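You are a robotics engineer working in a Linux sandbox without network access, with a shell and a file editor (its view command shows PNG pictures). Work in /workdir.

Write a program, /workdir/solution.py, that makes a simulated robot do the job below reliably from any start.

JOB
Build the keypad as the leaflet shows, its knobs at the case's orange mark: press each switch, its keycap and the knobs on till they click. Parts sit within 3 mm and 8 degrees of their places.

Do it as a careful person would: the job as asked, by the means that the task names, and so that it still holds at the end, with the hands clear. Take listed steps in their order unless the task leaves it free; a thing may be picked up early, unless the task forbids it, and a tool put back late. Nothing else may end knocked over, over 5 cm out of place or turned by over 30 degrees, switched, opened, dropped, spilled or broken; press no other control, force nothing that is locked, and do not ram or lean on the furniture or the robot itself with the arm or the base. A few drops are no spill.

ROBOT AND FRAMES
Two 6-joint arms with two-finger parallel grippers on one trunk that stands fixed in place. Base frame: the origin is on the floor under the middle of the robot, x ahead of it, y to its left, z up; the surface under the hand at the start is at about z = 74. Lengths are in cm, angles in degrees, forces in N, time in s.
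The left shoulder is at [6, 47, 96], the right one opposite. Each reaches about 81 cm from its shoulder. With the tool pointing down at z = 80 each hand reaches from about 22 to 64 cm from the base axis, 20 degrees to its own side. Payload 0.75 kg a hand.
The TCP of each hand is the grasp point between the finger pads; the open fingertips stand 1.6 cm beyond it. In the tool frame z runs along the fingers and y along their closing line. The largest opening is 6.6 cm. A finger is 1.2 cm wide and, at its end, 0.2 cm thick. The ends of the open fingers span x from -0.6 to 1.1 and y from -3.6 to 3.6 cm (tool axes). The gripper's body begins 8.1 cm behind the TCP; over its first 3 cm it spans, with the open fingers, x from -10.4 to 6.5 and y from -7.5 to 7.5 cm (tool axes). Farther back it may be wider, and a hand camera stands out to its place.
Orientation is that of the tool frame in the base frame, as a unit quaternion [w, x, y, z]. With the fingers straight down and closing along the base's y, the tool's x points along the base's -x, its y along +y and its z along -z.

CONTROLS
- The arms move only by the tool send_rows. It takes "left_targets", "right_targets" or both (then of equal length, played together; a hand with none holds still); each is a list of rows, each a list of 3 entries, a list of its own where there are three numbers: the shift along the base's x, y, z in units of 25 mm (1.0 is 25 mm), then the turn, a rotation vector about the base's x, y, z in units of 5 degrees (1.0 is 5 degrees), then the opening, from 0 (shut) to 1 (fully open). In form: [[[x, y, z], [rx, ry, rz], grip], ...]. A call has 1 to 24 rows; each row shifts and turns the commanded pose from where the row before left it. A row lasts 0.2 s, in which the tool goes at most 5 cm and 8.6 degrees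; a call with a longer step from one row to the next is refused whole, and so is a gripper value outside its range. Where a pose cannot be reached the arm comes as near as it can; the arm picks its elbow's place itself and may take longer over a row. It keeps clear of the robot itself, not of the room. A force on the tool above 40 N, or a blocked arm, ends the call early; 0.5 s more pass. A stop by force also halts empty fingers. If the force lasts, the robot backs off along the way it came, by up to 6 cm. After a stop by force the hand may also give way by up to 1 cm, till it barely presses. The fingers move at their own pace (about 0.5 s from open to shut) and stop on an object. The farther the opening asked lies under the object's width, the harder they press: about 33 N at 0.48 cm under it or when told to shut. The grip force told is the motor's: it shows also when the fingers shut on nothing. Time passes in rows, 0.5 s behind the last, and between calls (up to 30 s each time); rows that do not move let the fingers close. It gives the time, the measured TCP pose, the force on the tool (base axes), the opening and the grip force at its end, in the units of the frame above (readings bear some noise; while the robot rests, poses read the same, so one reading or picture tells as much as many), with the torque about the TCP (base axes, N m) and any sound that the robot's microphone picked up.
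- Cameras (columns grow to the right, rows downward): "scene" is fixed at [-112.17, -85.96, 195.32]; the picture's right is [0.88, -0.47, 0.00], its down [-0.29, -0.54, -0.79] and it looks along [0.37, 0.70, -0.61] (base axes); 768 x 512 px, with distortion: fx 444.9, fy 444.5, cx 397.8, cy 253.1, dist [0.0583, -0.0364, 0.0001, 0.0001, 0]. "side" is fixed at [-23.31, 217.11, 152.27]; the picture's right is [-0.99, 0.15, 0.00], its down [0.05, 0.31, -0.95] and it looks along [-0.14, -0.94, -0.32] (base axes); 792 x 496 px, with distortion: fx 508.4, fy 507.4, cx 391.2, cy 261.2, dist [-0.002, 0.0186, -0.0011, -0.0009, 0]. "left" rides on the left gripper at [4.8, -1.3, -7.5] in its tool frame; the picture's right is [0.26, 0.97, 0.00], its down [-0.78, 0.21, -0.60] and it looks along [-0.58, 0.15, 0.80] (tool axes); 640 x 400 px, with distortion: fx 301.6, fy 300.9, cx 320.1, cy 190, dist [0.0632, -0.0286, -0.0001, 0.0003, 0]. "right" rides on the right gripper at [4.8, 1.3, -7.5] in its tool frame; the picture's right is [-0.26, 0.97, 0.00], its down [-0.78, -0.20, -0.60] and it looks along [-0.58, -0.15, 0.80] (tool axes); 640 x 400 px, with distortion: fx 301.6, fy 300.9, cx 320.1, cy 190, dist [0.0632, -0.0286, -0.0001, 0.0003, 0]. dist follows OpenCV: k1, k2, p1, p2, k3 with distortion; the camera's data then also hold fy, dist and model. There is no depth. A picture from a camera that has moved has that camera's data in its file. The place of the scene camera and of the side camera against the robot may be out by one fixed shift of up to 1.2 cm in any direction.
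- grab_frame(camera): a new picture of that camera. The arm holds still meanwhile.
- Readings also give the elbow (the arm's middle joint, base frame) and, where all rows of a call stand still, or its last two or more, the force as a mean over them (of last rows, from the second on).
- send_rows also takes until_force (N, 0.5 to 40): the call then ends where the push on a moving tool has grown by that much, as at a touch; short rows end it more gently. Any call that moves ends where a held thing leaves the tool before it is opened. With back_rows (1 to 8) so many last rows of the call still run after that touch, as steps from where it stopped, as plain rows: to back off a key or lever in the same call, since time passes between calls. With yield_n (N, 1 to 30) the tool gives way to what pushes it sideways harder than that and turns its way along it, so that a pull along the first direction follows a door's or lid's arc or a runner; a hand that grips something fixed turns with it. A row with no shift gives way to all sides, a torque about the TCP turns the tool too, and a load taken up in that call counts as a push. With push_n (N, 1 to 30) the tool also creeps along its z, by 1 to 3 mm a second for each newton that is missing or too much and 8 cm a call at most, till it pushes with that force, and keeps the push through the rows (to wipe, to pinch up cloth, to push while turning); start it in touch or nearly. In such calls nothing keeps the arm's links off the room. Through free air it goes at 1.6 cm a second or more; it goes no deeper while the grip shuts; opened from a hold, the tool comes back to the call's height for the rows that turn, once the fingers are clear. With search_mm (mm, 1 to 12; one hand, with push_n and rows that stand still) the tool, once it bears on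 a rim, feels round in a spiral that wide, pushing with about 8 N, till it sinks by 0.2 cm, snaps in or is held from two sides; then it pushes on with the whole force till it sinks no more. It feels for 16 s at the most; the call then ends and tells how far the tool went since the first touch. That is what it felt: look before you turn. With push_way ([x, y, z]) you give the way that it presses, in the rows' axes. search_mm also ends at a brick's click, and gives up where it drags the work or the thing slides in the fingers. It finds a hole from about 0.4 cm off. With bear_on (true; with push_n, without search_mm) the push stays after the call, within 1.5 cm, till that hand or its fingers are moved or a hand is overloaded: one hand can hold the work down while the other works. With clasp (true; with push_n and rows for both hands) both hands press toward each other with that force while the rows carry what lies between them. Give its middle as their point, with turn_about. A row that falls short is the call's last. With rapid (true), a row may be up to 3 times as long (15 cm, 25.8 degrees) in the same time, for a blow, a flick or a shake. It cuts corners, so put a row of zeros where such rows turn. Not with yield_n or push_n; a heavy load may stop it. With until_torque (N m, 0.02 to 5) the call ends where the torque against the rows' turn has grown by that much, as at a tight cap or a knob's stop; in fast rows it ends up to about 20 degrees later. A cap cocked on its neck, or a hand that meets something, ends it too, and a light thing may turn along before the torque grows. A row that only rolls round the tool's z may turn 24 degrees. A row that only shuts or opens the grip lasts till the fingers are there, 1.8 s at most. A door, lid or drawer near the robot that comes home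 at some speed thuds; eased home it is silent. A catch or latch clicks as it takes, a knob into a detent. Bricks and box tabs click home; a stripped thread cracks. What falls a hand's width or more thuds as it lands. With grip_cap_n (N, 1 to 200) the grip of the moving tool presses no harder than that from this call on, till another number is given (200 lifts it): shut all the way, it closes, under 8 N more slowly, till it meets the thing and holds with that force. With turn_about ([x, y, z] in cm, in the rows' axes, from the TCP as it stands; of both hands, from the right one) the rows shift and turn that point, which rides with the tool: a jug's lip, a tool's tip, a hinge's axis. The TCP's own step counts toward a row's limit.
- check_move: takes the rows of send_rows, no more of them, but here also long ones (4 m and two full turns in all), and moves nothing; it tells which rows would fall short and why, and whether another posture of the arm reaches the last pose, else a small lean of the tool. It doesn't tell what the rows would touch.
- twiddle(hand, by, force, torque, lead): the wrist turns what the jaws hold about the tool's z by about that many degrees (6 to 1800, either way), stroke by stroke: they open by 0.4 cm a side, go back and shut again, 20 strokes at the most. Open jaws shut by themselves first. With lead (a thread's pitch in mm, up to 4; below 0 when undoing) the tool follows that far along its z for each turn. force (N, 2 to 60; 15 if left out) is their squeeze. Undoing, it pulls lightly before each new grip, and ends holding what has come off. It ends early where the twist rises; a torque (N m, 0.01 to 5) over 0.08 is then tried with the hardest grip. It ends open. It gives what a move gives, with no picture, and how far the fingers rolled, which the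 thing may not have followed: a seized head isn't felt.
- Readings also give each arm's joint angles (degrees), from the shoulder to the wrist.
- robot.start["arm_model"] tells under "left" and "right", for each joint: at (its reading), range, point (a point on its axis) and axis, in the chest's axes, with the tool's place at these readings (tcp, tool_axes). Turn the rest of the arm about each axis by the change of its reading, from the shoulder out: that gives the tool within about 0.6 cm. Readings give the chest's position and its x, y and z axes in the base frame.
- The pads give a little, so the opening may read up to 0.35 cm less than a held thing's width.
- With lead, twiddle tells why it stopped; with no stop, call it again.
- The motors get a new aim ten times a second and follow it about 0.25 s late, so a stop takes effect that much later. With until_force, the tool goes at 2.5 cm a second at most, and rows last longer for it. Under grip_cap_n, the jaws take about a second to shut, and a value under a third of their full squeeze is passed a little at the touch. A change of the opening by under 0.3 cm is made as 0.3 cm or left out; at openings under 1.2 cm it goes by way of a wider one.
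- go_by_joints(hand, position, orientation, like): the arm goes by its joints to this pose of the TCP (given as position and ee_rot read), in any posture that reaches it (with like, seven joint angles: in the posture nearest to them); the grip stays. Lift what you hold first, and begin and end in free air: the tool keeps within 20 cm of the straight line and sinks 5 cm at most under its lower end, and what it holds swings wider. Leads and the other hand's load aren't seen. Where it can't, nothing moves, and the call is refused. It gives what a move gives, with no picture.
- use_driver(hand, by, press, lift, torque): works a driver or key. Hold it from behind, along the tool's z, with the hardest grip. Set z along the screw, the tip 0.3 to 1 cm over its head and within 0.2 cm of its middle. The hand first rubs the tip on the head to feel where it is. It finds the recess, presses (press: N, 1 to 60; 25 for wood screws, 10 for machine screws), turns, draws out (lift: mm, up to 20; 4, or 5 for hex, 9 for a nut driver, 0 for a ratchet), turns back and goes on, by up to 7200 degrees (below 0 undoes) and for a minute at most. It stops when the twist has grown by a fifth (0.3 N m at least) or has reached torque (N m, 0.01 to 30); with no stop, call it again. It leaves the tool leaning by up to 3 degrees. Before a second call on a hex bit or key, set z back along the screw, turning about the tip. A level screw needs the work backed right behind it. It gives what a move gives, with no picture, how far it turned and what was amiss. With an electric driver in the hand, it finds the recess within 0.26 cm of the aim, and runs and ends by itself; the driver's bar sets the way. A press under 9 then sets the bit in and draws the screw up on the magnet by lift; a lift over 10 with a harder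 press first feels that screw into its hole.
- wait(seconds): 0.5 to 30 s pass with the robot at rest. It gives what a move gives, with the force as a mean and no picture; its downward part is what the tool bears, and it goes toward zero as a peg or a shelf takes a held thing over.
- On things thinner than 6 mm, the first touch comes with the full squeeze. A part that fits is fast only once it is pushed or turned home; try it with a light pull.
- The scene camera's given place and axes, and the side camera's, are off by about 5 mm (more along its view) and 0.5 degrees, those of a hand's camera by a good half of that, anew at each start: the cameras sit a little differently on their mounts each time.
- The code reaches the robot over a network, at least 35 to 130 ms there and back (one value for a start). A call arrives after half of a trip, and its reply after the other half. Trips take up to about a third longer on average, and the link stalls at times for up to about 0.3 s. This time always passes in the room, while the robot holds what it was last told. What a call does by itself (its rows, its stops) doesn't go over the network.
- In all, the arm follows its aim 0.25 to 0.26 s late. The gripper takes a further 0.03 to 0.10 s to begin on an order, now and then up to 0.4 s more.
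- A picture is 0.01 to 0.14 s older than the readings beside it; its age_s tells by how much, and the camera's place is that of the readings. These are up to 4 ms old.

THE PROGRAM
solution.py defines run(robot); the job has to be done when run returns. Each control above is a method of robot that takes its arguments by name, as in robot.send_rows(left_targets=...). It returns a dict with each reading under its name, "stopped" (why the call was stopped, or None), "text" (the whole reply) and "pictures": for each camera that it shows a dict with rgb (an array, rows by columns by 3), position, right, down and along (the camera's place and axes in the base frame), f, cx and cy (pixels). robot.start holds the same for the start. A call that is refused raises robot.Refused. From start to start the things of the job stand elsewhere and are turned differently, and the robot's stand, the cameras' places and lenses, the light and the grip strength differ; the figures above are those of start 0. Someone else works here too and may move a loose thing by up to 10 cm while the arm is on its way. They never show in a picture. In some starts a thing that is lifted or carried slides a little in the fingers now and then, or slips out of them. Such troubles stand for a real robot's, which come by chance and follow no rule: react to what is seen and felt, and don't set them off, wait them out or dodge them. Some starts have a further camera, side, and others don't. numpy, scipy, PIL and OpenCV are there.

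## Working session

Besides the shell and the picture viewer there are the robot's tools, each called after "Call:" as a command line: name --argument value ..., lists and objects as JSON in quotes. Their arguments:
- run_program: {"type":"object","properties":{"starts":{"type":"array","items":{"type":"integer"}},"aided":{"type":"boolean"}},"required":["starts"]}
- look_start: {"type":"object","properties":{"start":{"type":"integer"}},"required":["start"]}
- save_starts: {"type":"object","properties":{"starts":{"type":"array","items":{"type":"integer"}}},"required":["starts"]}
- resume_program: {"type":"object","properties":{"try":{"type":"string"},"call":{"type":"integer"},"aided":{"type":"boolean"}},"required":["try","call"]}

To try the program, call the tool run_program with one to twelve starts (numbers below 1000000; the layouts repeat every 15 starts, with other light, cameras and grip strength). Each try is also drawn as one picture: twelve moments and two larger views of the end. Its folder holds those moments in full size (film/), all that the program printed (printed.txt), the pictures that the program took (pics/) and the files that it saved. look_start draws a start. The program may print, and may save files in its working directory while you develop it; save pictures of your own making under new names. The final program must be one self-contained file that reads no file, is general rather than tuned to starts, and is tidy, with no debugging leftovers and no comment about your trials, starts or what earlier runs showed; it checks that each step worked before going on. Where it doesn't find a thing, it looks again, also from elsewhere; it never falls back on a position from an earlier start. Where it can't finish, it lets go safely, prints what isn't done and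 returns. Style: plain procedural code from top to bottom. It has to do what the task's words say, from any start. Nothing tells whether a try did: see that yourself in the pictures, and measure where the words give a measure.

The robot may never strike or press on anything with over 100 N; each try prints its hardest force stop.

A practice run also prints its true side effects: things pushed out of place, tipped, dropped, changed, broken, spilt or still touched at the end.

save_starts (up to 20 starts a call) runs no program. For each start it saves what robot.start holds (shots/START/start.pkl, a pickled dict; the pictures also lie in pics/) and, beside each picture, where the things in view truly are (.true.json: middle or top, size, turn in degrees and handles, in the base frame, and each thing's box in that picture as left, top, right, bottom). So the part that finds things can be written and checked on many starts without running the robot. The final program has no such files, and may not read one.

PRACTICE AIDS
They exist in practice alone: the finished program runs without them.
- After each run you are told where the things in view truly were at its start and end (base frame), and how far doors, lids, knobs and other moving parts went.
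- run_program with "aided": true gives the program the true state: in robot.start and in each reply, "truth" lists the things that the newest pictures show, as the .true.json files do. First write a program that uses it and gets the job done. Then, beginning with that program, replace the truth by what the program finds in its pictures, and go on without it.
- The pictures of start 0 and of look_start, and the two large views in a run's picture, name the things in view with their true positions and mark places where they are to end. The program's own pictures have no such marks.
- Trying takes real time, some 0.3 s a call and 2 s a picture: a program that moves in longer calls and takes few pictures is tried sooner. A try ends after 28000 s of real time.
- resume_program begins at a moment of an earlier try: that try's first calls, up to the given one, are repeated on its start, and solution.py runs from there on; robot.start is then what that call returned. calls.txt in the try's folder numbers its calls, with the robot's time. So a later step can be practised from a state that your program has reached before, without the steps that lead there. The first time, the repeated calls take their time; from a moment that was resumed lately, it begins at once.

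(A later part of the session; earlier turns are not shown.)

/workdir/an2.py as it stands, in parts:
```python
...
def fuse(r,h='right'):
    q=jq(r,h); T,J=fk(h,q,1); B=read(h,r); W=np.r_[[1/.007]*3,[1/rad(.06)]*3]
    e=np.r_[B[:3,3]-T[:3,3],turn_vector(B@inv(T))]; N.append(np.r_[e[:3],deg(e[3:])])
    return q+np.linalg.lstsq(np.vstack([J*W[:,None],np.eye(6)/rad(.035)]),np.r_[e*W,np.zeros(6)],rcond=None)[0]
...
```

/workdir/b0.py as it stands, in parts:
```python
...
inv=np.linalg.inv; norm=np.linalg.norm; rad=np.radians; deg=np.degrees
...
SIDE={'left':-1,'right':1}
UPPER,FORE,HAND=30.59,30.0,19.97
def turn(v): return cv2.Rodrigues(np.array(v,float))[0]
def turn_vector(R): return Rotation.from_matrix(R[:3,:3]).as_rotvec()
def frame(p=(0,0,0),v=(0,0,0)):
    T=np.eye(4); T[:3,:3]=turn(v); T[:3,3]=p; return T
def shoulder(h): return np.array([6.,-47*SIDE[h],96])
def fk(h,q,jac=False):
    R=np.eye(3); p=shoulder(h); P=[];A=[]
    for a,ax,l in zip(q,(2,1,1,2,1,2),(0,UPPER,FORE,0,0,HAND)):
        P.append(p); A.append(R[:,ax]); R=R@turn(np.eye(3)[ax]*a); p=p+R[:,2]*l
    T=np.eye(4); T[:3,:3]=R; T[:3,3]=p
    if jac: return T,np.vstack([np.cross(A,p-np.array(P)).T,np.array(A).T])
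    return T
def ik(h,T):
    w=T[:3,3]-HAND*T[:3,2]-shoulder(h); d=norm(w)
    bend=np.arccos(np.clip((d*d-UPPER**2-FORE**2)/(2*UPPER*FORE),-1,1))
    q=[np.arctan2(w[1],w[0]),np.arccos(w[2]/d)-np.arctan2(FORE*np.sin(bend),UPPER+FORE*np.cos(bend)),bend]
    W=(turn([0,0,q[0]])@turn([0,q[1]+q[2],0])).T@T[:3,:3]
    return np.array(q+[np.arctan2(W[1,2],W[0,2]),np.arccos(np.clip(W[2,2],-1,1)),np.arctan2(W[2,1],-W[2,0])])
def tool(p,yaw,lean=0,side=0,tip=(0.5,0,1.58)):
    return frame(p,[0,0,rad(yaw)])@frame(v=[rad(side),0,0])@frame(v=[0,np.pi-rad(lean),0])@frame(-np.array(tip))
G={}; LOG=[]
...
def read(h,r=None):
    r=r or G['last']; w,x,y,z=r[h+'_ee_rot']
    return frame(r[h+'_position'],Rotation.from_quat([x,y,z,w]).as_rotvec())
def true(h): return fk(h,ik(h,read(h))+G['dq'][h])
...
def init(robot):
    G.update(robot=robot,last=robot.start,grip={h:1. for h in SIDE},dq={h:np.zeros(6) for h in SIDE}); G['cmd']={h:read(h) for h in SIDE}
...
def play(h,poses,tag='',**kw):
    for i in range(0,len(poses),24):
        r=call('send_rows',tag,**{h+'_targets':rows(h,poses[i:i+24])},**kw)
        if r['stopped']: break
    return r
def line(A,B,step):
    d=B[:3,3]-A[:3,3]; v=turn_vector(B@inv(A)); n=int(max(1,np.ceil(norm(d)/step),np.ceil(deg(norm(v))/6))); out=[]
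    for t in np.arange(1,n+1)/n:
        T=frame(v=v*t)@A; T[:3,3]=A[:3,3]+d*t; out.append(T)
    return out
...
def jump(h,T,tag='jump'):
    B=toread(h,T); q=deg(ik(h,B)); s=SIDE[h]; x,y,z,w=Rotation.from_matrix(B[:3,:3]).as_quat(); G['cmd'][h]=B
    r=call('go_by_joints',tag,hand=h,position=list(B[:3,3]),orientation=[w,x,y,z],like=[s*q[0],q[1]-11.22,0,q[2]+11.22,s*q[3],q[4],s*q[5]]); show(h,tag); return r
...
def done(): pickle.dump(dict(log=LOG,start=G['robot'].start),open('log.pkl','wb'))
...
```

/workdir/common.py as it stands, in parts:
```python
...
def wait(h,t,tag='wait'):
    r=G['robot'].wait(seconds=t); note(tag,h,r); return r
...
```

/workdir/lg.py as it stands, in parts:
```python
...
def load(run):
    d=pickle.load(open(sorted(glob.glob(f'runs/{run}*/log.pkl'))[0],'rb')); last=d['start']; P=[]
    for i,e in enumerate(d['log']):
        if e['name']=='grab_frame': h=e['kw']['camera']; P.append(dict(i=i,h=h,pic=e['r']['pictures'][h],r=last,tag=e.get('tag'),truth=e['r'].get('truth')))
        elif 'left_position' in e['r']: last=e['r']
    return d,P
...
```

View /workdir/v/a.png

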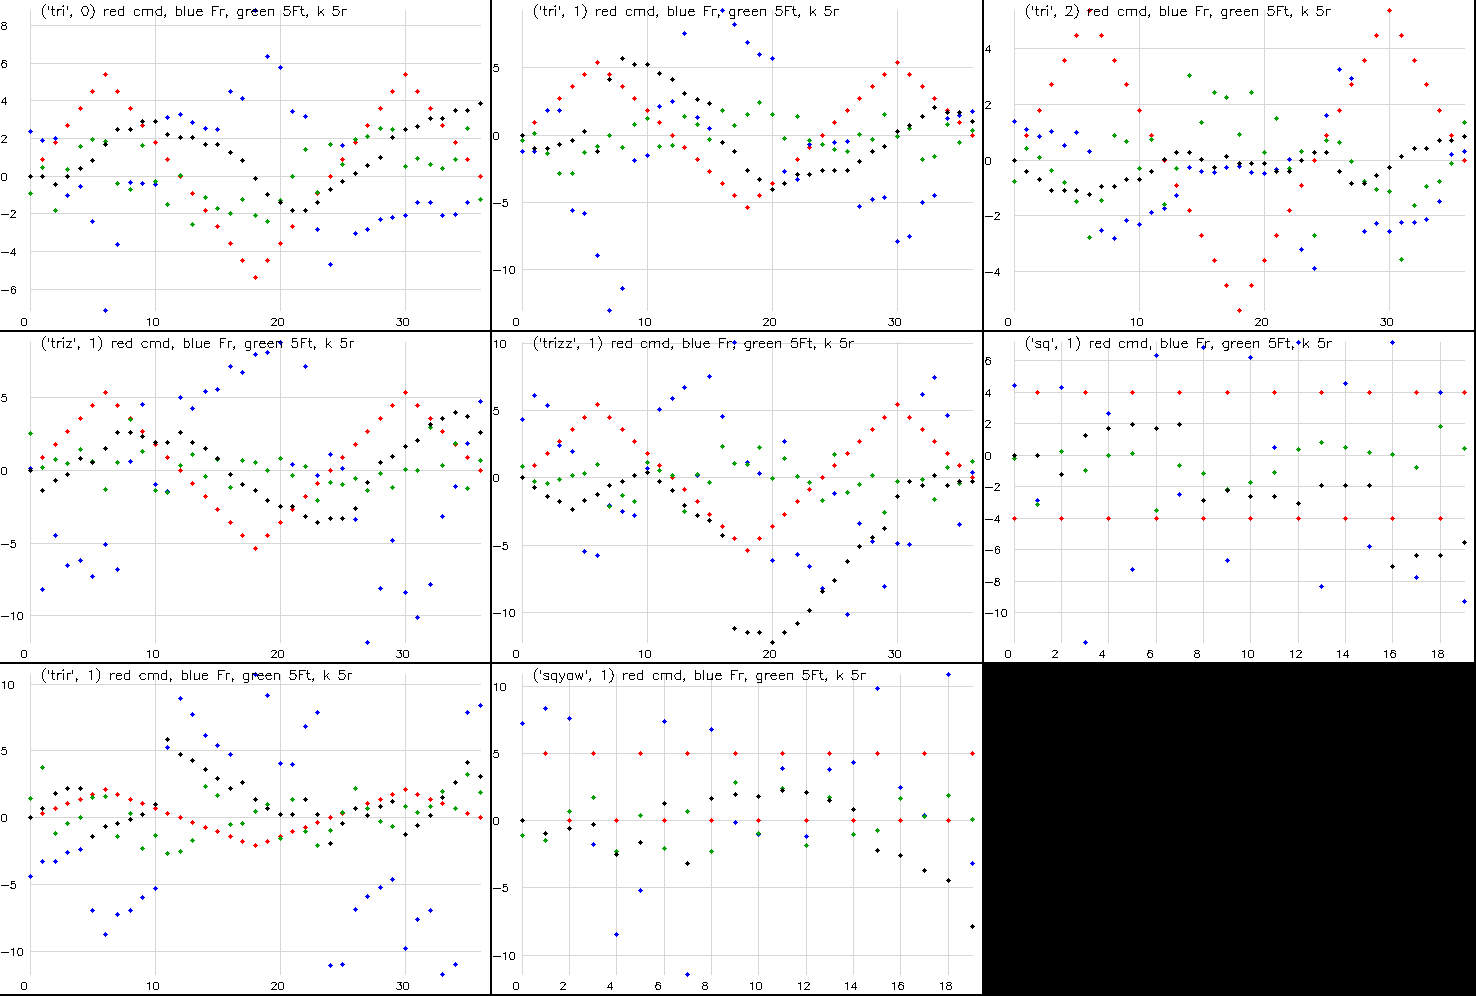

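```bash
cd /workdir; cat > an7.py <<'E'
exec(open('an2.py').read().split("for run in")[0])
from scipy.optimize import least_squares
h='right'
for run in('011','012','013'):
    d,P=load(run); U=[];Y=[];Q=[];F=[]
    for e0,e in zip(d['log'],d['log'][1:]):
        if e['name']!='send_rows' or max(norm(r[1]) for r in e['kw'][h+'_targets'])>1e-6: continue
        C=e0['cmd'][h].copy(); q0=fuse(e0['r']); n=int(round((e['r']['time_s']-e0['r']['time_s'])*10)); A=[ik(h,C)]*4
        for s,v,g in e['kw'][h+'_targets']:
            for i in range(2): C=frame(np.array(s)*1.25)@C; A.append(ik(h,C))
        if n>30 or norm(C[:3,3]-e0['cmd'][h][:3,3])>1.5: continue
        A=(A+[A[-1]]*30)[:n]; U.append([np.full(6,np.nan)]*(30-n)+list(deg(A-q0))); Y.append(deg(fuse(e['r'])-q0)); Q.append(q0)
        q=fuse(e['r']); T,J=fk(h,q,1); F.append(np.r_[deg(A[-1]-q),np.array(e['r'].get('right_mean force',e['r']['right_ft_force']))@J[:3]/100])
    U=np.array(U);Y=np.array(Y);F=np.array(F); print(run,len(U))
    for j in (0,1,2,4):
        def m(p):
            x=np.zeros(len(U))
            for t in range(30):
                e=np.nan_to_num(U[:,t,j]-p[0]-x); x=x+.6*np.sign(e)*np.maximum(abs(e)-p[1],0)+p[2]*.1*np.clip(e,-p[1],p[1])
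            return x-Y[:,j]
        s=least_squares(m,[[0,-1.3,-.3,0,0,0][j],[.1,1.,.3,.2,.15,.2][j],.1]); print(j,'c,b,1/tau',s.x.round(3).tolist(),s.fun.std().round(3), 'tau~lead',np.polyfit(F[:,j],F[:,6+j],1))
E
python an7.py
```

```text
011 79
0 c,b,1/tau [0.056, 0.143, 0.0] 0.058 tau~lead [-0.18 -0.  ]
1 c,b,1/tau [-1.267, 1.033, 0.019] 0.019 tau~lead [1.35 1.88]
2 c,b,1/tau [-0.139, 0.199, -0.061] 0.072 tau~lead [-4.77  1.43]
4 c,b,1/tau [0.185, 0.115, 0.088] 0.043 tau~lead [ 9.78 -0.94]
012 135
0 c,b,1/tau [0.001, 0.16, 0.227] 0.051 tau~lead [-2.27  0.01]
1 c,b,1/tau [-1.51, 1.205, 0.091] 0.098 tau~lead [-1.11 -0.27]
2 c,b,1/tau [-0.363, 0.311, 0.351] 0.159 tau~lead [-3.26  1.44]
4 c,b,1/tau [0.108, 0.556, 0.201] 0.15 tau~lead [1.27 2.82]
013 207
0 c,b,1/tau [-0.008, 0.116, 0.056] 0.009 tau~lead [-1.38 -0.02]
1 c,b,1/tau [-1.136, 1.0, 0.021] 0.012 tau~lead [4.16 4.77]
2 c,b,1/tau [-0.221, 0.64, 0.06] 0.048 tau~lead [-2.75 -0.41]
4 c,b,1/tau [-0.083, 0.466, -0.005] 0.052 tau~lead [0.64 0.21]
```

```bash
cd /workdir; cat > exp.py <<'E'
def run(robot):
    init(robot)
    try: main(robot)
    finally: done()
def show(h,tag): pass
TIP=np.array([.5,0,1.58,1])
def wrist(h,q): T=fk(h,q); return T[:3,3]-HAND*T[:3,2]
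def fuse(h):
    r=G['last']; a=r[h+'_joint angles']; s=SIDE[h]; q=rad([s*a[0],a[1]+11.22,a[3]-11.22,s*a[4],a[5],s*a[6]])
    T,J=fk(h,q,1); B=read(h,r); W=np.r_[[1/.007]*3,[1/rad(.06)]*3]; e=np.r_[B[:3,3]-T[:3,3],turn_vector(B@inv(T))]
    return q+np.linalg.lstsq(np.vstack([J*W[:,None],np.eye(6)/rad(.035)]),np.r_[e*W,np.zeros(6)],rcond=None)[0]
def approach(h,goal,var,gaps):
    out=[]; lead=-.3
    for i,gap in enumerate(gaps):
        q=fuse(h); T=fk(h,q); e=goal+[0,0,gap]-(T@TIP)[:3]; C=G['cmd'][h]; u0=ik(h,C); A=turn([0,0,q[0]])
        w=deg(ik(h,frame(e)@T)-q); s=np.sign(w); a=abs(w)
        u=q+rad([w[0],max(w[1],0)+lead,w[2]-.3,0,0,0]); n=12
        p0=s[0]*min(3*a[0],.13); p2=s[2]*min(2*a[2],.3-.3*a[2],.25) if a[2]<.6 else s[2]*.12
        if var==1: p2=0; n=6; u[0]+=rad(p0); p0=0
        if var==2 and a[2]<.45 and i>=len(gaps)-2: u[2]=u0[2]-rad(w[2])*.6; u[1]+=rad(w[2])*.5; p2=0; n=6
        if var==3: n=22
        b=wrist(h,u)-wrist(h,u0); p=wrist(h,u+rad([p0,-max(p2,0),p2,0,0,0]))-wrist(h,u)
        t=np.arange(1,n+1)/n; sm=lambda x:np.sin(np.pi/2*np.clip(x,0,1))
        play(h,[frame(b*[sm(x*2),sm(x*2),sm(x)]+p*min(sm(x*3),sm((1-x)*4)))@C for x in t])
        q1=fuse(h)
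        if deg(q1[1]-q[1])>.1: lead=.5*lead+.5*deg(ik(h,G['cmd'][h])[1]-q1[1])
        out.append(A.T@((fk(h,q1)@TIP)[:3]-goal-[0,0,gap]))
    return out
def main(robot):
    h='right'; jump('left',tool([35,40,90],0)); rng=np.random.default_rng(0); R=[]
    for k in range(72):
        az=rng.uniform(38,60); d=rng.uniform(44,58); lean=rng.choice([0,25]); flip=k//4%2
        p=np.r_[shoulder(h)[:2]+(d+21.5*np.sin(rad(lean)))*np.array([np.cos(rad(az)),np.sin(rad(az))]),79]
        T=tool(p,az+20*rng.choice([-1,1])+180*flip,lean*(-1)**flip)
        U=fk(h,ik(h,frame([0,0,4.5])@T)+rad([0,-.3,-.3,0,-.35,0]))
        jump(h,U)
        out=approach(h,p,k%4,[2.2,1.2,.65,.35,.15,0]); R.append((d,lean,k%4,out,deg(turn_vector(inv(T)@true(h)))))
        play(h,line(G['cmd'][h],frame([0,0,6])@G['cmd'][h],1.5))
    pickle.dump(R,open('res.pkl','wb'))
    for v in range(4):
        E=np.array([r[3] for r in R if r[2]==v])*10; print(np.c_[E.mean(0).T[:,2:],E.std(0).T[:,2:],abs(E).max(0).T[:,2:]].round(1))
E
cat b0.py exp.py > solution.py
```

```text
(no output)
```

Call:
run_program --starts '[22]' --aided true

```text
start 22: the program ran to its end; ended at 1664 s after 577 calls; force stops 0; side effects: none; picture: runs/014_start22/film.png
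truly, at the start (base frame, cm): keypad case middle [51.0, 18.0, 75.1], turned 89.0 degrees; keypad board middle [46.5, 42.3, 76.7], turned -97.0 degrees; switch plate middle [54.4, 41.4, 76.0], turned -97.0 degrees; red key switch middle [58.1, -2.1, 75.6], turned -96.0 degrees; yellow key switch middle [59.2, 8.6, 75.6], turned -96.0 degrees; green key switch middle [57.7, -5.7, 75.6], turned -96.0 degrees; blue key switch middle [58.8, 5.0, 75.6], turned -96.0 degrees; purple key switch middle [58.5, 1.4, 75.6], turned -96.0 degrees; red keycap middle [45.1, -2.9, 74.5], turned -95.0 degrees; yellow keycap middle [36.6, -9.8, 74.5], turned -40.0 degrees; green keycap middle [40.6, 4.8, 74.5], turned 72.0 degrees; blue keycap middle [53.4, -15.4, 74.5], turned 144.0 degrees; purple keycap middle [40.9, -6.4, 74.5], turned -128.0 degrees; brass knob middle [31.3, -3.7, 74.8], turned -163.0 degrees; brass knob middle [43.6, -10.5, 74.8], turned 12.0 degrees; switch holder middle [58.5, 1.4, 74.4], turned -96.0 degrees
truly, at the end (base frame, cm): keypad case middle [51.0, 18.0, 75.1], turned 89.0 degrees; keypad board middle [46.5, 42.3, 76.7], turned -97.0 degrees; switch plate middle [54.4, 41.4, 76.0], turned -97.0 degrees; red key switch middle [58.1, -2.1, 75.6], turned -96.0 degrees; yellow key switch middle [59.2, 8.6, 75.6], turned -96.0 degrees; green key switch middle [57.7, -5.7, 75.6], turned -96.0 degrees; blue key switch middle [58.8, 5.0, 75.6], turned -96.0 degrees; purple key switch middle [58.5, 1.4, 75.6], turned -96.0 degrees; red keycap middle [45.1, -2.9, 74.5], turned -95.0 degrees; yellow keycap middle [36.6, -9.8, 74.5], turned -40.0 degrees; green keycap middle [40.6, 4.8, 74.5], turned 72.0 degrees; blue keycap middle [53.4, -15.4,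 74.5], turned 144.0 degrees; purple keycap middle [40.9, -6.4, 74.5], turned -128.0 degrees; brass knob middle [31.3, -3.7, 74.8], turned -163.0 degrees; brass knob middle [43.6, -10.5, 74.8], turned 12.0 degrees; plate rest middle [50.4, 41.9, 74.9], turned -97.0 degrees
[[ 0.  -0.2 -0.2  0.1  0.8  0.7  0.7  0.5  1.3  1.5  1.6  1.3]
 [-0.1  0.  -0.  -0.   0.3  0.2  0.2  0.2  0.7  0.5  0.5  0.4]
 [-0.8 -1.7 -1.2 -1.2  4.9  4.1  4.2  3.9 20.3 18.  18.  16.8]]
[[ 0.7  0.5  0.2  0.1  0.5  0.7  0.6  0.6  1.8  1.7  1.4  1.3]
 [ 0.  -0.1 -0.   0.   0.3  0.2  0.3  0.1  0.6  0.4  0.8  0.3]
 [ 0.1  0.2  0.4  0.3  2.8  2.   1.5  1.6  8.6  6.   4.6  3.5]]
[[ 0.1 -0.2 -0.   0.1  0.9  0.6  0.4  0.4  1.8  1.9  0.9  0.8]
 [ 0.  -0.1 -0.1  0.   0.4  0.4  0.3  0.3  1.   1.   0.7  0.8]
 [-0.3 -0.7 -0.4 -0.5  2.7  1.8  1.5  1.3 10.1  7.1  5.4  4.2]]
[[ 0.  -0.1 -0.  -0.   0.7  0.7  0.5  0.7  1.3  1.4  1.5  1.7]
 [-0.   0.1  0.   0.   0.3  0.3  0.2  0.2  0.7  0.8  0.5  0.5]
 [-0.8 -1.  -1.  -0.8  2.5  1.9  2.3  1.5 10.4  7.9  9.1  4.9]]
```

```bash
cd /workdir; cat > an6.py <<'E'
exec(open('an2.py').read().split("for run in")[0])
import sys
d,P=load(sys.argv[1]); h='right'; R=pickle.load(open(glob.glob(f'runs/{sys.argv[1]}*/res.pkl')[0],'rb')); k=-2; L=[]
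for e0,e in zip([None]+d['log'],d['log']):
    if e['name']=='go_by_joints':
        k+=1; i=0; continue
    if i<len(R[k][3]):
        q=fuse(e['r']); c=ik(h,e['cmd'][h]); F=np.array(e['r']['right_ft_force'])@turn([0,0,q[0]])
        if abs(R[k][3][2][2])>.7: print(k,R[k][3][i]*10,'q',deg(q[1]).round(),'dcmd',deg(c-ik(h,e0['cmd'][h]))[[1,2,4]],'dq',deg(q-fuse(e0['r']))[[1,2,4]],'lead',deg(c-q)[[0,1,2,4]],F.round(0))
        elif i>0: L.append([R[k][0],deg(c-q)[1],R[k][2],R[k][3][i][2]*10,F[2]])
    i+=1
L=np.array(L); print(np.percentile(L[:,1],[1,5,25,50,75,95,99]),np.percentile(L[:,3],[1,5,25,50,75,95,99]),np.percentile(L[:,4],[1,5,25,50,75,95,99]))
E
python an6.py 014 | head -40
```

```text
2 [8.54 0.49 0.96] q 64.0 dcmd [ 3.76 -3.4  -0.37] dq [ 1.21 -3.09 -0.41] lead [-0.08 -0.64 -0.03 -0.6 ] [-7. -1.  4.]
2 [  1.54   0.14 -12.32] q 64.0 dcmd [ 0.17  4.38 -4.44] dq [ 0.01  4.77 -4.93] lead [ 0.04 -0.48 -0.42 -0.12] [6. 1. 4.]
2 [ -0.22   0.17 -10.13] q 64.0 dcmd [ 0.01  0.66 -0.64] dq [-0.    0.64 -0.47] lead [-0.02 -0.47 -0.4  -0.29] [-3.  0.  3.]
2 [-0.02  0.12 -7.14] q 64.0 dcmd [-0.   -0.17  0.17] dq [ 0.06 -0.12  0.09] lead [ 0.01 -0.53 -0.44 -0.21] [-16.   0.   4.]
2 [ 0.01  0.04 -5.42] q 64.0 dcmd [ 0.    0.07 -0.07] dq [ 0.03 -0.01 -0.02] lead [-0.01 -0.56 -0.36 -0.25] [-5.  0.  3.]
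2 [ 0.22 -0.05 -4.21] q 64.0 dcmd [ 0.06  0.05 -0.1 ] dq [ 0.03  0.01 -0.1 ] lead [ 0.   -0.54 -0.32 -0.26] [-1. -0.  4.]
25 [ 9.4   0.62 -1.  ] q 57.0 dcmd [ 3.65 -2.18 -1.48] dq [ 0.84 -1.24 -2.03] lead [ 0.03 -0.4  -0.24 -0.17] [-5. -0.  3.]
25 [  2.49   0.43 -10.63] q 57.0 dcmd [ 0.05  4.25 -4.3 ] dq [-0.04  4.1  -4.31] lead [-0.18 -0.31 -0.09 -0.16] [3. 1. 4.]
25 [ 0.5   0.17 -8.6 ] q 57.0 dcmd [-0.04  0.59 -0.55] dq [ 0.05  0.63 -0.49] lead [-0.16 -0.4  -0.13 -0.22] [1. 1. 4.]
25 [ 0.35  0.18 -5.98] q 57.0 dcmd [ 0.05 -0.17  0.12] dq [ 0.03  0.01 -0.01] lead [-0.07 -0.38 -0.31 -0.1 ] [-4. -0.  4.]
25 [ 0.19  0.19 -4.59] q 57.0 dcmd [ 0.03  0.02 -0.05] dq [ 0.07 -0.01  0.01] lead [-0.07 -0.42 -0.28 -0.15] [1. 0. 2.]
25 [ 0.38  0.18 -3.51] q 57.0 dcmd [ 0.07 -0.05 -0.03] dq [ 0.05  0.   -0.09] lead [-0.08 -0.39 -0.33 -0.09] [ 2. -1.  4.]
31 [ 6.85 -0.85  0.47] q 72.0 dcmd [ 3.41 -2.77 -0.64] dq [ 2.25 -3.69 -0.12] lead [ 0.07 -1.    0.72 -0.81] [ 4. -1.  5.]
31 [  0.72   0.66 -15.56] q 72.0 dcmd [ 0.35  4.45 -4.7 ] dq [-0.11  5.27 -5.  ] lead [-0.08 -0.54 -0.1  -0.51] [-9. -0.  3.]
31 [  0.97  -0.14 -10.43] q 72.0 dcmd [-0.11 -0.01  0.11] dq [ 0.13 -0.18  0.08] lead [ 0.03 -0.78  0.07 -0.48] [-9. -1.  3.]
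31 [ 1.39  0.15 -7.95] q 72.0 dcmd [ 0.07  0.07 -0.13] dq [ 0.16 -0.21  0.01] lead [-0.01 -0.87  0.35 -0.62] [-13.  -1.   3.]
31 [-0.19 -0.04 -9.13] q 72.0 dcmd [ 0.08  0.13 -0.2 ] dq [ 0.05  0.42 -0.17] lead [-0.01 -0.85  0.06 -0.65] [-13.   0.   3.]
31 [ 1.74  0.4  -4.85] q 72.0 dcmd [ 0.05 -0.66  0.59] dq [ 0.16 -0.8   0.38] lead [-0.02 -0.96  0.19 -0.44] [-13.  -0.   2.]
32 [ 6.55 -0.62 -2.09] q 71.0 dcmd [ 3.62 -2.63 -0.99] dq [ 1.09 -2.5  -0.3 ] lead [ 0.06 -0.44 -0.38 -0.11] [-13.  -0.   2.]
32 [  2.7   -0.28 -20.55] q 71.0 dcmd [ 0.07  5.76 -5.83] dq [-0.15  5.8  -5.97] lead [ 0.03 -0.22 -0.42  0.03] [6. 0. 5.]
32 [  1.32  -0.31 -20.32] q 71.0 dcmd [-0.15  1.19 -1.04] dq [ 0.05  0.93 -0.89] lead [ 0.02 -0.42 -0.16 -0.12] [-4.  0.  4.]
32 [  1.07  -0.09 -18.03] q 71.0 dcmd [ 0.05 -0.05  0.  ] dq [ 0.05  0.05 -0.03] lead [ 0.   -0.42 -0.27 -0.08] [-10.   1.   2.]
32 [  0.43  -0.49 -18.01] q 71.0 dcmd [ 0.05 -0.04 -0.01] dq [ 0.03  0.32 -0.29] lead [ 0.05 -0.4  -0.63  0.2 ] [0. 0. 3.]
32 [  0.47  -0.42 -16.8 ] q 71.0 dcmd [ 0.03 -0.1   0.06] dq [ 0.09 -0.12  0.07] lead [ 0.04 -0.46 -0.6   0.19] [-23.  -1.   1.]
[-0.77 -0.64 -0.49 -0.37 -0.28 -0.18 -0.1 ] [-4.13 -2.56 -0.88 -0.01  0.85  1.93  2.81] [2.2  2.8  3.6  4.1  4.7  5.31 5.62]
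```

```bash
cd /workdir; cat > p1.py <<'E'
"""Builds the five-key pad: board, plate, switches, keycaps and knobs, in the leaflet's order.

Lengths are in cm. Poses are 4 x 4 matrices in the base frame. The pose of a hand is that of the
middle of its fingertips, with the axes of the tool frame.
"""
import itertools

import cv2
import numpy as np
from numpy import degrees, radians
from numpy.linalg import inv, norm
from scipy.spatial.transform import Rotation

# ---------------------------------------------------------------- the robot

SIDE = {"left": -1, "right": 1}
UPPER_ARM, FOREARM, WRIST_TO_TCP, ELBOW_KINK = 30.59, 30.0, 19.97, 11.22
TCP_TO_TIP = np.array([0.5, 0.0, 1.58])
WIDEST = 6.6
TABLE = 74.0
# How far each joint's aim lies beyond its reading (degrees) while the hand sinks slowly.
SINKING_LEAD = np.array([0, -0.35, -0.3, 0, -0.35, 0])

ROBOT = {}    # the robot and its latest readings
HANDS = {}    # for each hand: its commanded pose, its opening and its calibration


class Trouble(Exception):
    """A step did not work."""


# ---------------------------------------------------------------- geometry

def frame(position=(0, 0, 0), turn=(0, 0, 0)):
    pose = np.eye(4)
    pose[:3, :3] = cv2.Rodrigues(np.array(turn, float))[0]
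    pose[:3, 3] = position
    return pose


def level(position, yaw):
    return frame(position, [0, 0, radians(yaw)])


def raised(pose, height):
    return frame([0, 0, height]) @ pose


def pointing_down(position, yaw, lean=0.0):
    """A hand's pose: its camera looks toward yaw, and its fingers lean that way."""
    return level(position, yaw) @ frame(turn=[0, np.pi - radians(lean), 0])


def apply(pose, points):
    return np.asarray(points, float) @ pose[:3, :3].T + pose[:3, 3]


def turn_of(pose):
    return Rotation.from_matrix(pose[:3, :3]).as_rotvec()


def yaw_of(pose):
    return degrees(np.arctan2(pose[1, 0], pose[0, 0]))


def tilt_of(pose):
    return degrees(np.arccos(np.clip(pose[2, 2], -1, 1)))


def between(start, end, share):
    pose = frame(turn=share * turn_of(end @ inv(start))) @ start
    pose[:3, 3] = start[:3, 3] + share * (end[:3, 3] - start[:3, 3])
    return pose


def eased(count):
    return 0.5 - 0.5 * np.cos(np.pi * np.arange(1, count + 1) / count)


# ---------------------------------------------------------------- kinematics
# Joints: waist, shoulder (from upright), elbow (from straight), forearm roll, wrist bend, hand roll.

def shoulder(hand):
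    return np.array([6.0, -47.0 * SIDE[hand], 96.0])


def bearing(hand, point):
    x, y = (point - shoulder(hand))[:2]
    return degrees(np.arctan2(y, x))


def chain(hand, joints):
    """The hand's pose at these joint angles, and its Jacobian."""
    pose, points, axes = frame(shoulder(hand)), [], []
    for angle, axis, length in zip(joints, (2, 1, 1, 2, 1, 2), (0, UPPER_ARM, FOREARM, 0, 0, WRIST_TO_TCP)):
        points.append(pose[:3, 3])
        axes.append(pose[:3, axis])
        pose = pose @ frame(turn=np.eye(3)[axis] * angle)
        pose[:3, 3] += length * pose[:3, 2]
    pose = pose @ frame(TCP_TO_TIP)
    return pose, np.hstack([np.cross(axes, pose[:3, 3] - points), axes]).T


def forward(hand, joints):
    return chain(hand, joints)[0]


def wrist_of(pose):
    return pose[..., :3, 3] - pose[..., :3, :3] @ (TCP_TO_TIP + [0, 0, WRIST_TO_TCP])


def inverse(hand, pose):
    """The joint angles for one pose or an array of them. Out of reach the elbow comes out straight."""
    x, y, z = np.moveaxis(wrist_of(pose) - shoulder(hand), -1, 0)
    square = x * x + y * y + z * z
    elbow = np.arccos(np.clip((square - UPPER_ARM ** 2 - FOREARM ** 2) / (2 * UPPER_ARM * FOREARM), -1, 1))
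    waist = np.arctan2(y, x)
    upper = np.arctan2(np.hypot(x, y), z) - np.arctan2(FOREARM * np.sin(elbow), UPPER_ARM + FOREARM * np.cos(elbow))
    pitch = upper + elbow
    along = np.stack([np.cos(waist) * np.sin(pitch), np.sin(waist) * np.sin(pitch), np.cos(pitch)], -1)
    across = np.stack([-np.sin(waist), np.cos(waist), 0 * waist], -1)
    rest = np.stack([np.cross(across, along), across, along], -2) @ pose[..., :3, :3]
    return np.stack([waist, upper, elbow, np.arctan2(rest[..., 1, 2], rest[..., 0, 2]),
                     np.arccos(np.clip(rest[..., 2, 2], -1, 1)), np.arctan2(rest[..., 2, 1], -rest[..., 2, 0])], -1)


def true_pose(hand, joints):
    """Where the hand truly is when its joints read so."""
    return forward(hand, joints + HANDS[hand]["offsets"]) @ frame(HANDS[hand]["shift"])


def joints_for(hand, pose):
    """What the joints read when the hand truly is at this pose."""
    return inverse(hand, pose @ frame(-HANDS[hand]["shift"])) - HANDS[hand]["offsets"]


def leeway(hand, pose):
    """How many degrees the arm keeps from its nearest limit at these poses; below zero it can't go there."""
    joints = degrees(joints_for(hand, pose))
    _, upper, elbow, forearm, bend, roll = np.moveaxis(joints, -1, 0)
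    elbow = elbow + min(0.0, degrees(HANDS[hand]["offsets"][2]))
    nearest = np.min([pose[..., 0, :] @ [x, y, -11, 1] for x, y in ((-11.5, 0), (6, 0), (0, 7.5), (0, -7.5))], 0)
    return np.min([79 - upper, (elbow - 22) / 2, (135 - elbow) / 2, (110 - abs(forearm)) / 2, (bend - 18) / 1.5,
                   (118 - bend) * 2, (171 - abs(roll)) * 2, (nearest - 20) * 3], 0)


# ---------------------------------------------------------------- moving

def reading(hand, name):
    return ROBOT["reply"][f"{hand}_{name}"]


def read_pose(hand):
    w, x, y, z = reading(hand, "ee_rot")
    return frame(reading(hand, "position"), Rotation.from_quat([x, y, z, w]).as_rotvec()) @ frame(TCP_TO_TIP)


def read_joints(hand):
    """The joint angles, sharpened by the reading of the tool's pose."""
    told, side = reading(hand, "joint angles"), SIDE[hand]
    joints = radians([side * told[0], told[1] + ELBOW_KINK, told[3] - ELBOW_KINK,
                      side * told[4], told[5], side * told[6]])
    pose, jacobian = chain(hand, joints)
    read = read_pose(hand)
    miss = np.r_[read[:3, 3] - pose[:3, 3], turn_of(read @ inv(pose))]
    weighted = jacobian.T / np.repeat([0.007, radians(0.06)], 3) ** 2
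    return joints + np.linalg.solve(weighted @ jacobian + np.eye(6) / radians(0.035) ** 2, weighted @ miss)


def hand_pose(hand):
    return true_pose(hand, read_joints(hand))


def play(hand, aims, **options):
    """Sends one row for each commanded pose."""
    state, to_tcp = HANDS[hand], frame(-TCP_TO_TIP)
    for first in range(0, len(aims), 24):
        rows = []
        for aim in aims[first:first + 24]:
            shift = (aim @ to_tcp - state["aim"] @ to_tcp)[:3, 3]
            turn = degrees(turn_of(aim @ inv(state["aim"])))
            rows.append([(shift / 2.5).tolist(), (turn / 5).tolist(), state["opening"] / WIDEST])
            state["aim"] = aim
        ROBOT["reply"] = ROBOT["robot"].send_rows(**{hand + "_targets": rows}, **options)
        if ROBOT["reply"]["stopped"]:
            state["aim"] = read_pose(hand)
            raise Trouble(f"the {hand} hand was stopped")


def aim_for(hand, pose):
    """The commanded pose that brings a sinking hand to this true pose."""
    if leeway(hand, pose) < -1.5:
        raise Trouble(f"the {hand} hand can't reach that far")
    return forward(hand, joints_for(hand, pose) + radians(SINKING_LEAD))


def glide(hand, pose, speed=4.0):
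    """Moves along a straight line, starting and ending softly."""
    start, end = HANDS[hand]["aim"], aim_for(hand, pose)
    length = max(norm(end[:3, 3] - start[:3, 3]), 15 * norm(turn_of(end @ inv(start))))
    play(hand, [between(start, end, share) for share in eased(int(4 + 5 * length / speed))])


def travel(hand, pose):
    """A long way through free air."""
    aim = aim_for(hand, pose)
    waist, upper, elbow, forearm, bend, roll = degrees(inverse(hand, aim))
    x, y, z, w = Rotation.from_matrix(aim[:3, :3]).as_quat()
    side = SIDE[hand]
    like = [side * waist, upper - ELBOW_KINK, 0.0, elbow + ELBOW_KINK, side * forearm, bend, side * roll]
    try:
        ROBOT["reply"] = ROBOT["robot"].go_by_joints(
            hand=hand, position=apply(aim, -TCP_TO_TIP).tolist(), orientation=[w, x, y, z], like=like)
    except ROBOT["robot"].Refused as refusal:
        raise Trouble(f"the {hand} hand can't go there: {refusal}")
    HANDS[hand]["aim"] = aim
    if ROBOT["reply"]["stopped"]:
        HANDS[hand]["aim"] = read_pose(hand)
        raise Trouble(f"the {hand} hand was stopped")


def set_fingers(hand, opening, **options):
    HANDS[hand]["opening"] = float(np.clip(opening, 0, WIDEST))
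    play(hand, [HANDS[hand]["aim"]] * 2, **options)


E
cat > dev.py <<'E'


import pickle, time
np.set_printoptions(precision=2,suppress=True,linewidth=200)
LOG=[]
class Spy:
    def __init__(s,r): s.r=r; s.start=r.start; s.Refused=r.Refused; s.n=0
    def __getattr__(s,name):
        def f(**kw):
            r=getattr(s.r,name)(**kw); s.n+=1
            import inspect
            LOG.append(dict(name=name,kw=kw,r=r,n=s.n,tag=[x.function for x in inspect.stack(0)[1:7]],cmd={h:HANDS[h]['aim'].copy() for h in HANDS})); return r
        return f
_run=run
def run(robot):
    try: _run(Spy(robot))
    finally: pickle.dump(dict(log=LOG,start=robot.start,notes=globals().get('NOTES')),open('log.pkl','wb'))
E
cat > exp.py <<'E'
def park(hand): travel(hand,pointing_down([32,-44*SIDE[hand],92],0))
def view_pose(hand,point,yaw,lean,back):
    return pointing_down(point,bearing(hand,point)+yaw,lean)@frame(back*np.array([.3,.1*SIDE[hand],-.95]))
def run(robot):
    ROBOT.update(robot=robot,reply=robot.start)
    for h in SIDE: HANDS[h]=dict(aim=read_pose(h),opening=6.6,offsets=np.zeros(6),shift=np.zeros(3))
    T={}
    def snap(h):
        ROBOT['reply']=robot.wait(seconds=.5)
        for t in robot.grab_frame(camera=h)['truth']: T[t['name']]=t
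    park('left')
    for h in('right','left'):
        s=SIDE[h]
        for x,y,yaw in((38,-32,-10),(50,-30,20),(36,-14,10),(42,-10,45)):
            travel(h,pointing_down([x,y*s,91],yaw*s,-12 if x<42 else -5)); snap(h)
        if h=='right': P=[np.array(t['centre']) for n,t in T.items() if 'cap' in n or 'key switch' in n]
        else:
            b=T['keypad board']; P=[apply(level(b['centre'],b['yaw']),[-3,0,-.7])]
            P=[P[0],P[0],np.array(T['keypad case']['centre'])]
        k=0
        for yaw,lean,back in((-150,-25,8),(-100,-5,11),(-50,-10,8),(0,15,8),(10,-20,12),(60,0,8),(110,-15,11),(155,-28,8),(140,-5,9)):
            for i in range(len(P)):
                V=view_pose(h,P[(k+i)%len(P)],yaw,lean,back)
                if leeway(h,V)>2: k+=i+1; travel(h,V); snap(h); break
            else: print('none',h,yaw)
        park(h)
E
cat p1.py exp.py dev.py > solution.py; python -c "
from solution import *
import b0
for h in SIDE:
    HANDS[h]=dict(offsets=np.zeros(6),shift=np.zeros(3)); s=SIDE[h]
    T=pointing_down([45,-10*s,77],70,20); print(degrees(inverse(h,T)),degrees(b0.ik(h,b0.tool([45,-10*s,77],70,20))),abs(forward(h,inverse(h,T))-T).max(),leeway(h,np.array([T,T])))
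    for x,y,yaw in((38,-32,-10),(50,-30,20),(36,-14,10),(42,-10,45),(32,-44,0)): T=pointing_down([x,y*s,91],yaw*s,-12 if x<42 else -5); print(leeway(h,T),degrees(inverse(h,T)))
"
```

```text
[ -49.88   68.62   40.31   17.44   81.74 -124.03] [ -49.88   68.62   40.31   17.44   81.74 -124.03] 1.4210854715202004e-14 [9.15 9.15]
22.195394457842013 [-20.97  23.24  90.61  -6.31  76.56 -28.94]
19.518244626000914 [-21.07  41.47  61.04  -0.09  82.49  -1.05]
21.36070319470265 [-44.14  39.81  64.72  -6.72  85.48 -33.02]
10.324167311449045 [-45.75  51.98  42.65  -0.07  90.38  -0.75]
12.753972868974579 [ -5.53   8.87 109.49  -1.2   73.59  -5.07]
[ 39.79  50.66  76.13  16.65  36.92 -42.13] [ 39.79  50.66  76.13  16.65  36.92 -42.13] 1.4210854715202004e-14 [12.61 12.61]
22.195394457842013 [20.97 23.24 90.61  6.31 76.56 28.94]
19.518244626000914 [21.07 41.47 61.04  0.09 82.49  1.05]
21.36070319470265 [44.14 39.81 64.72  6.72 85.48 33.02]
10.324167311449045 [45.75 51.98 42.65  0.07 90.38  0.75]
12.753972868974579 [  5.53   8.87 109.49   1.2   73.59   5.07]
```

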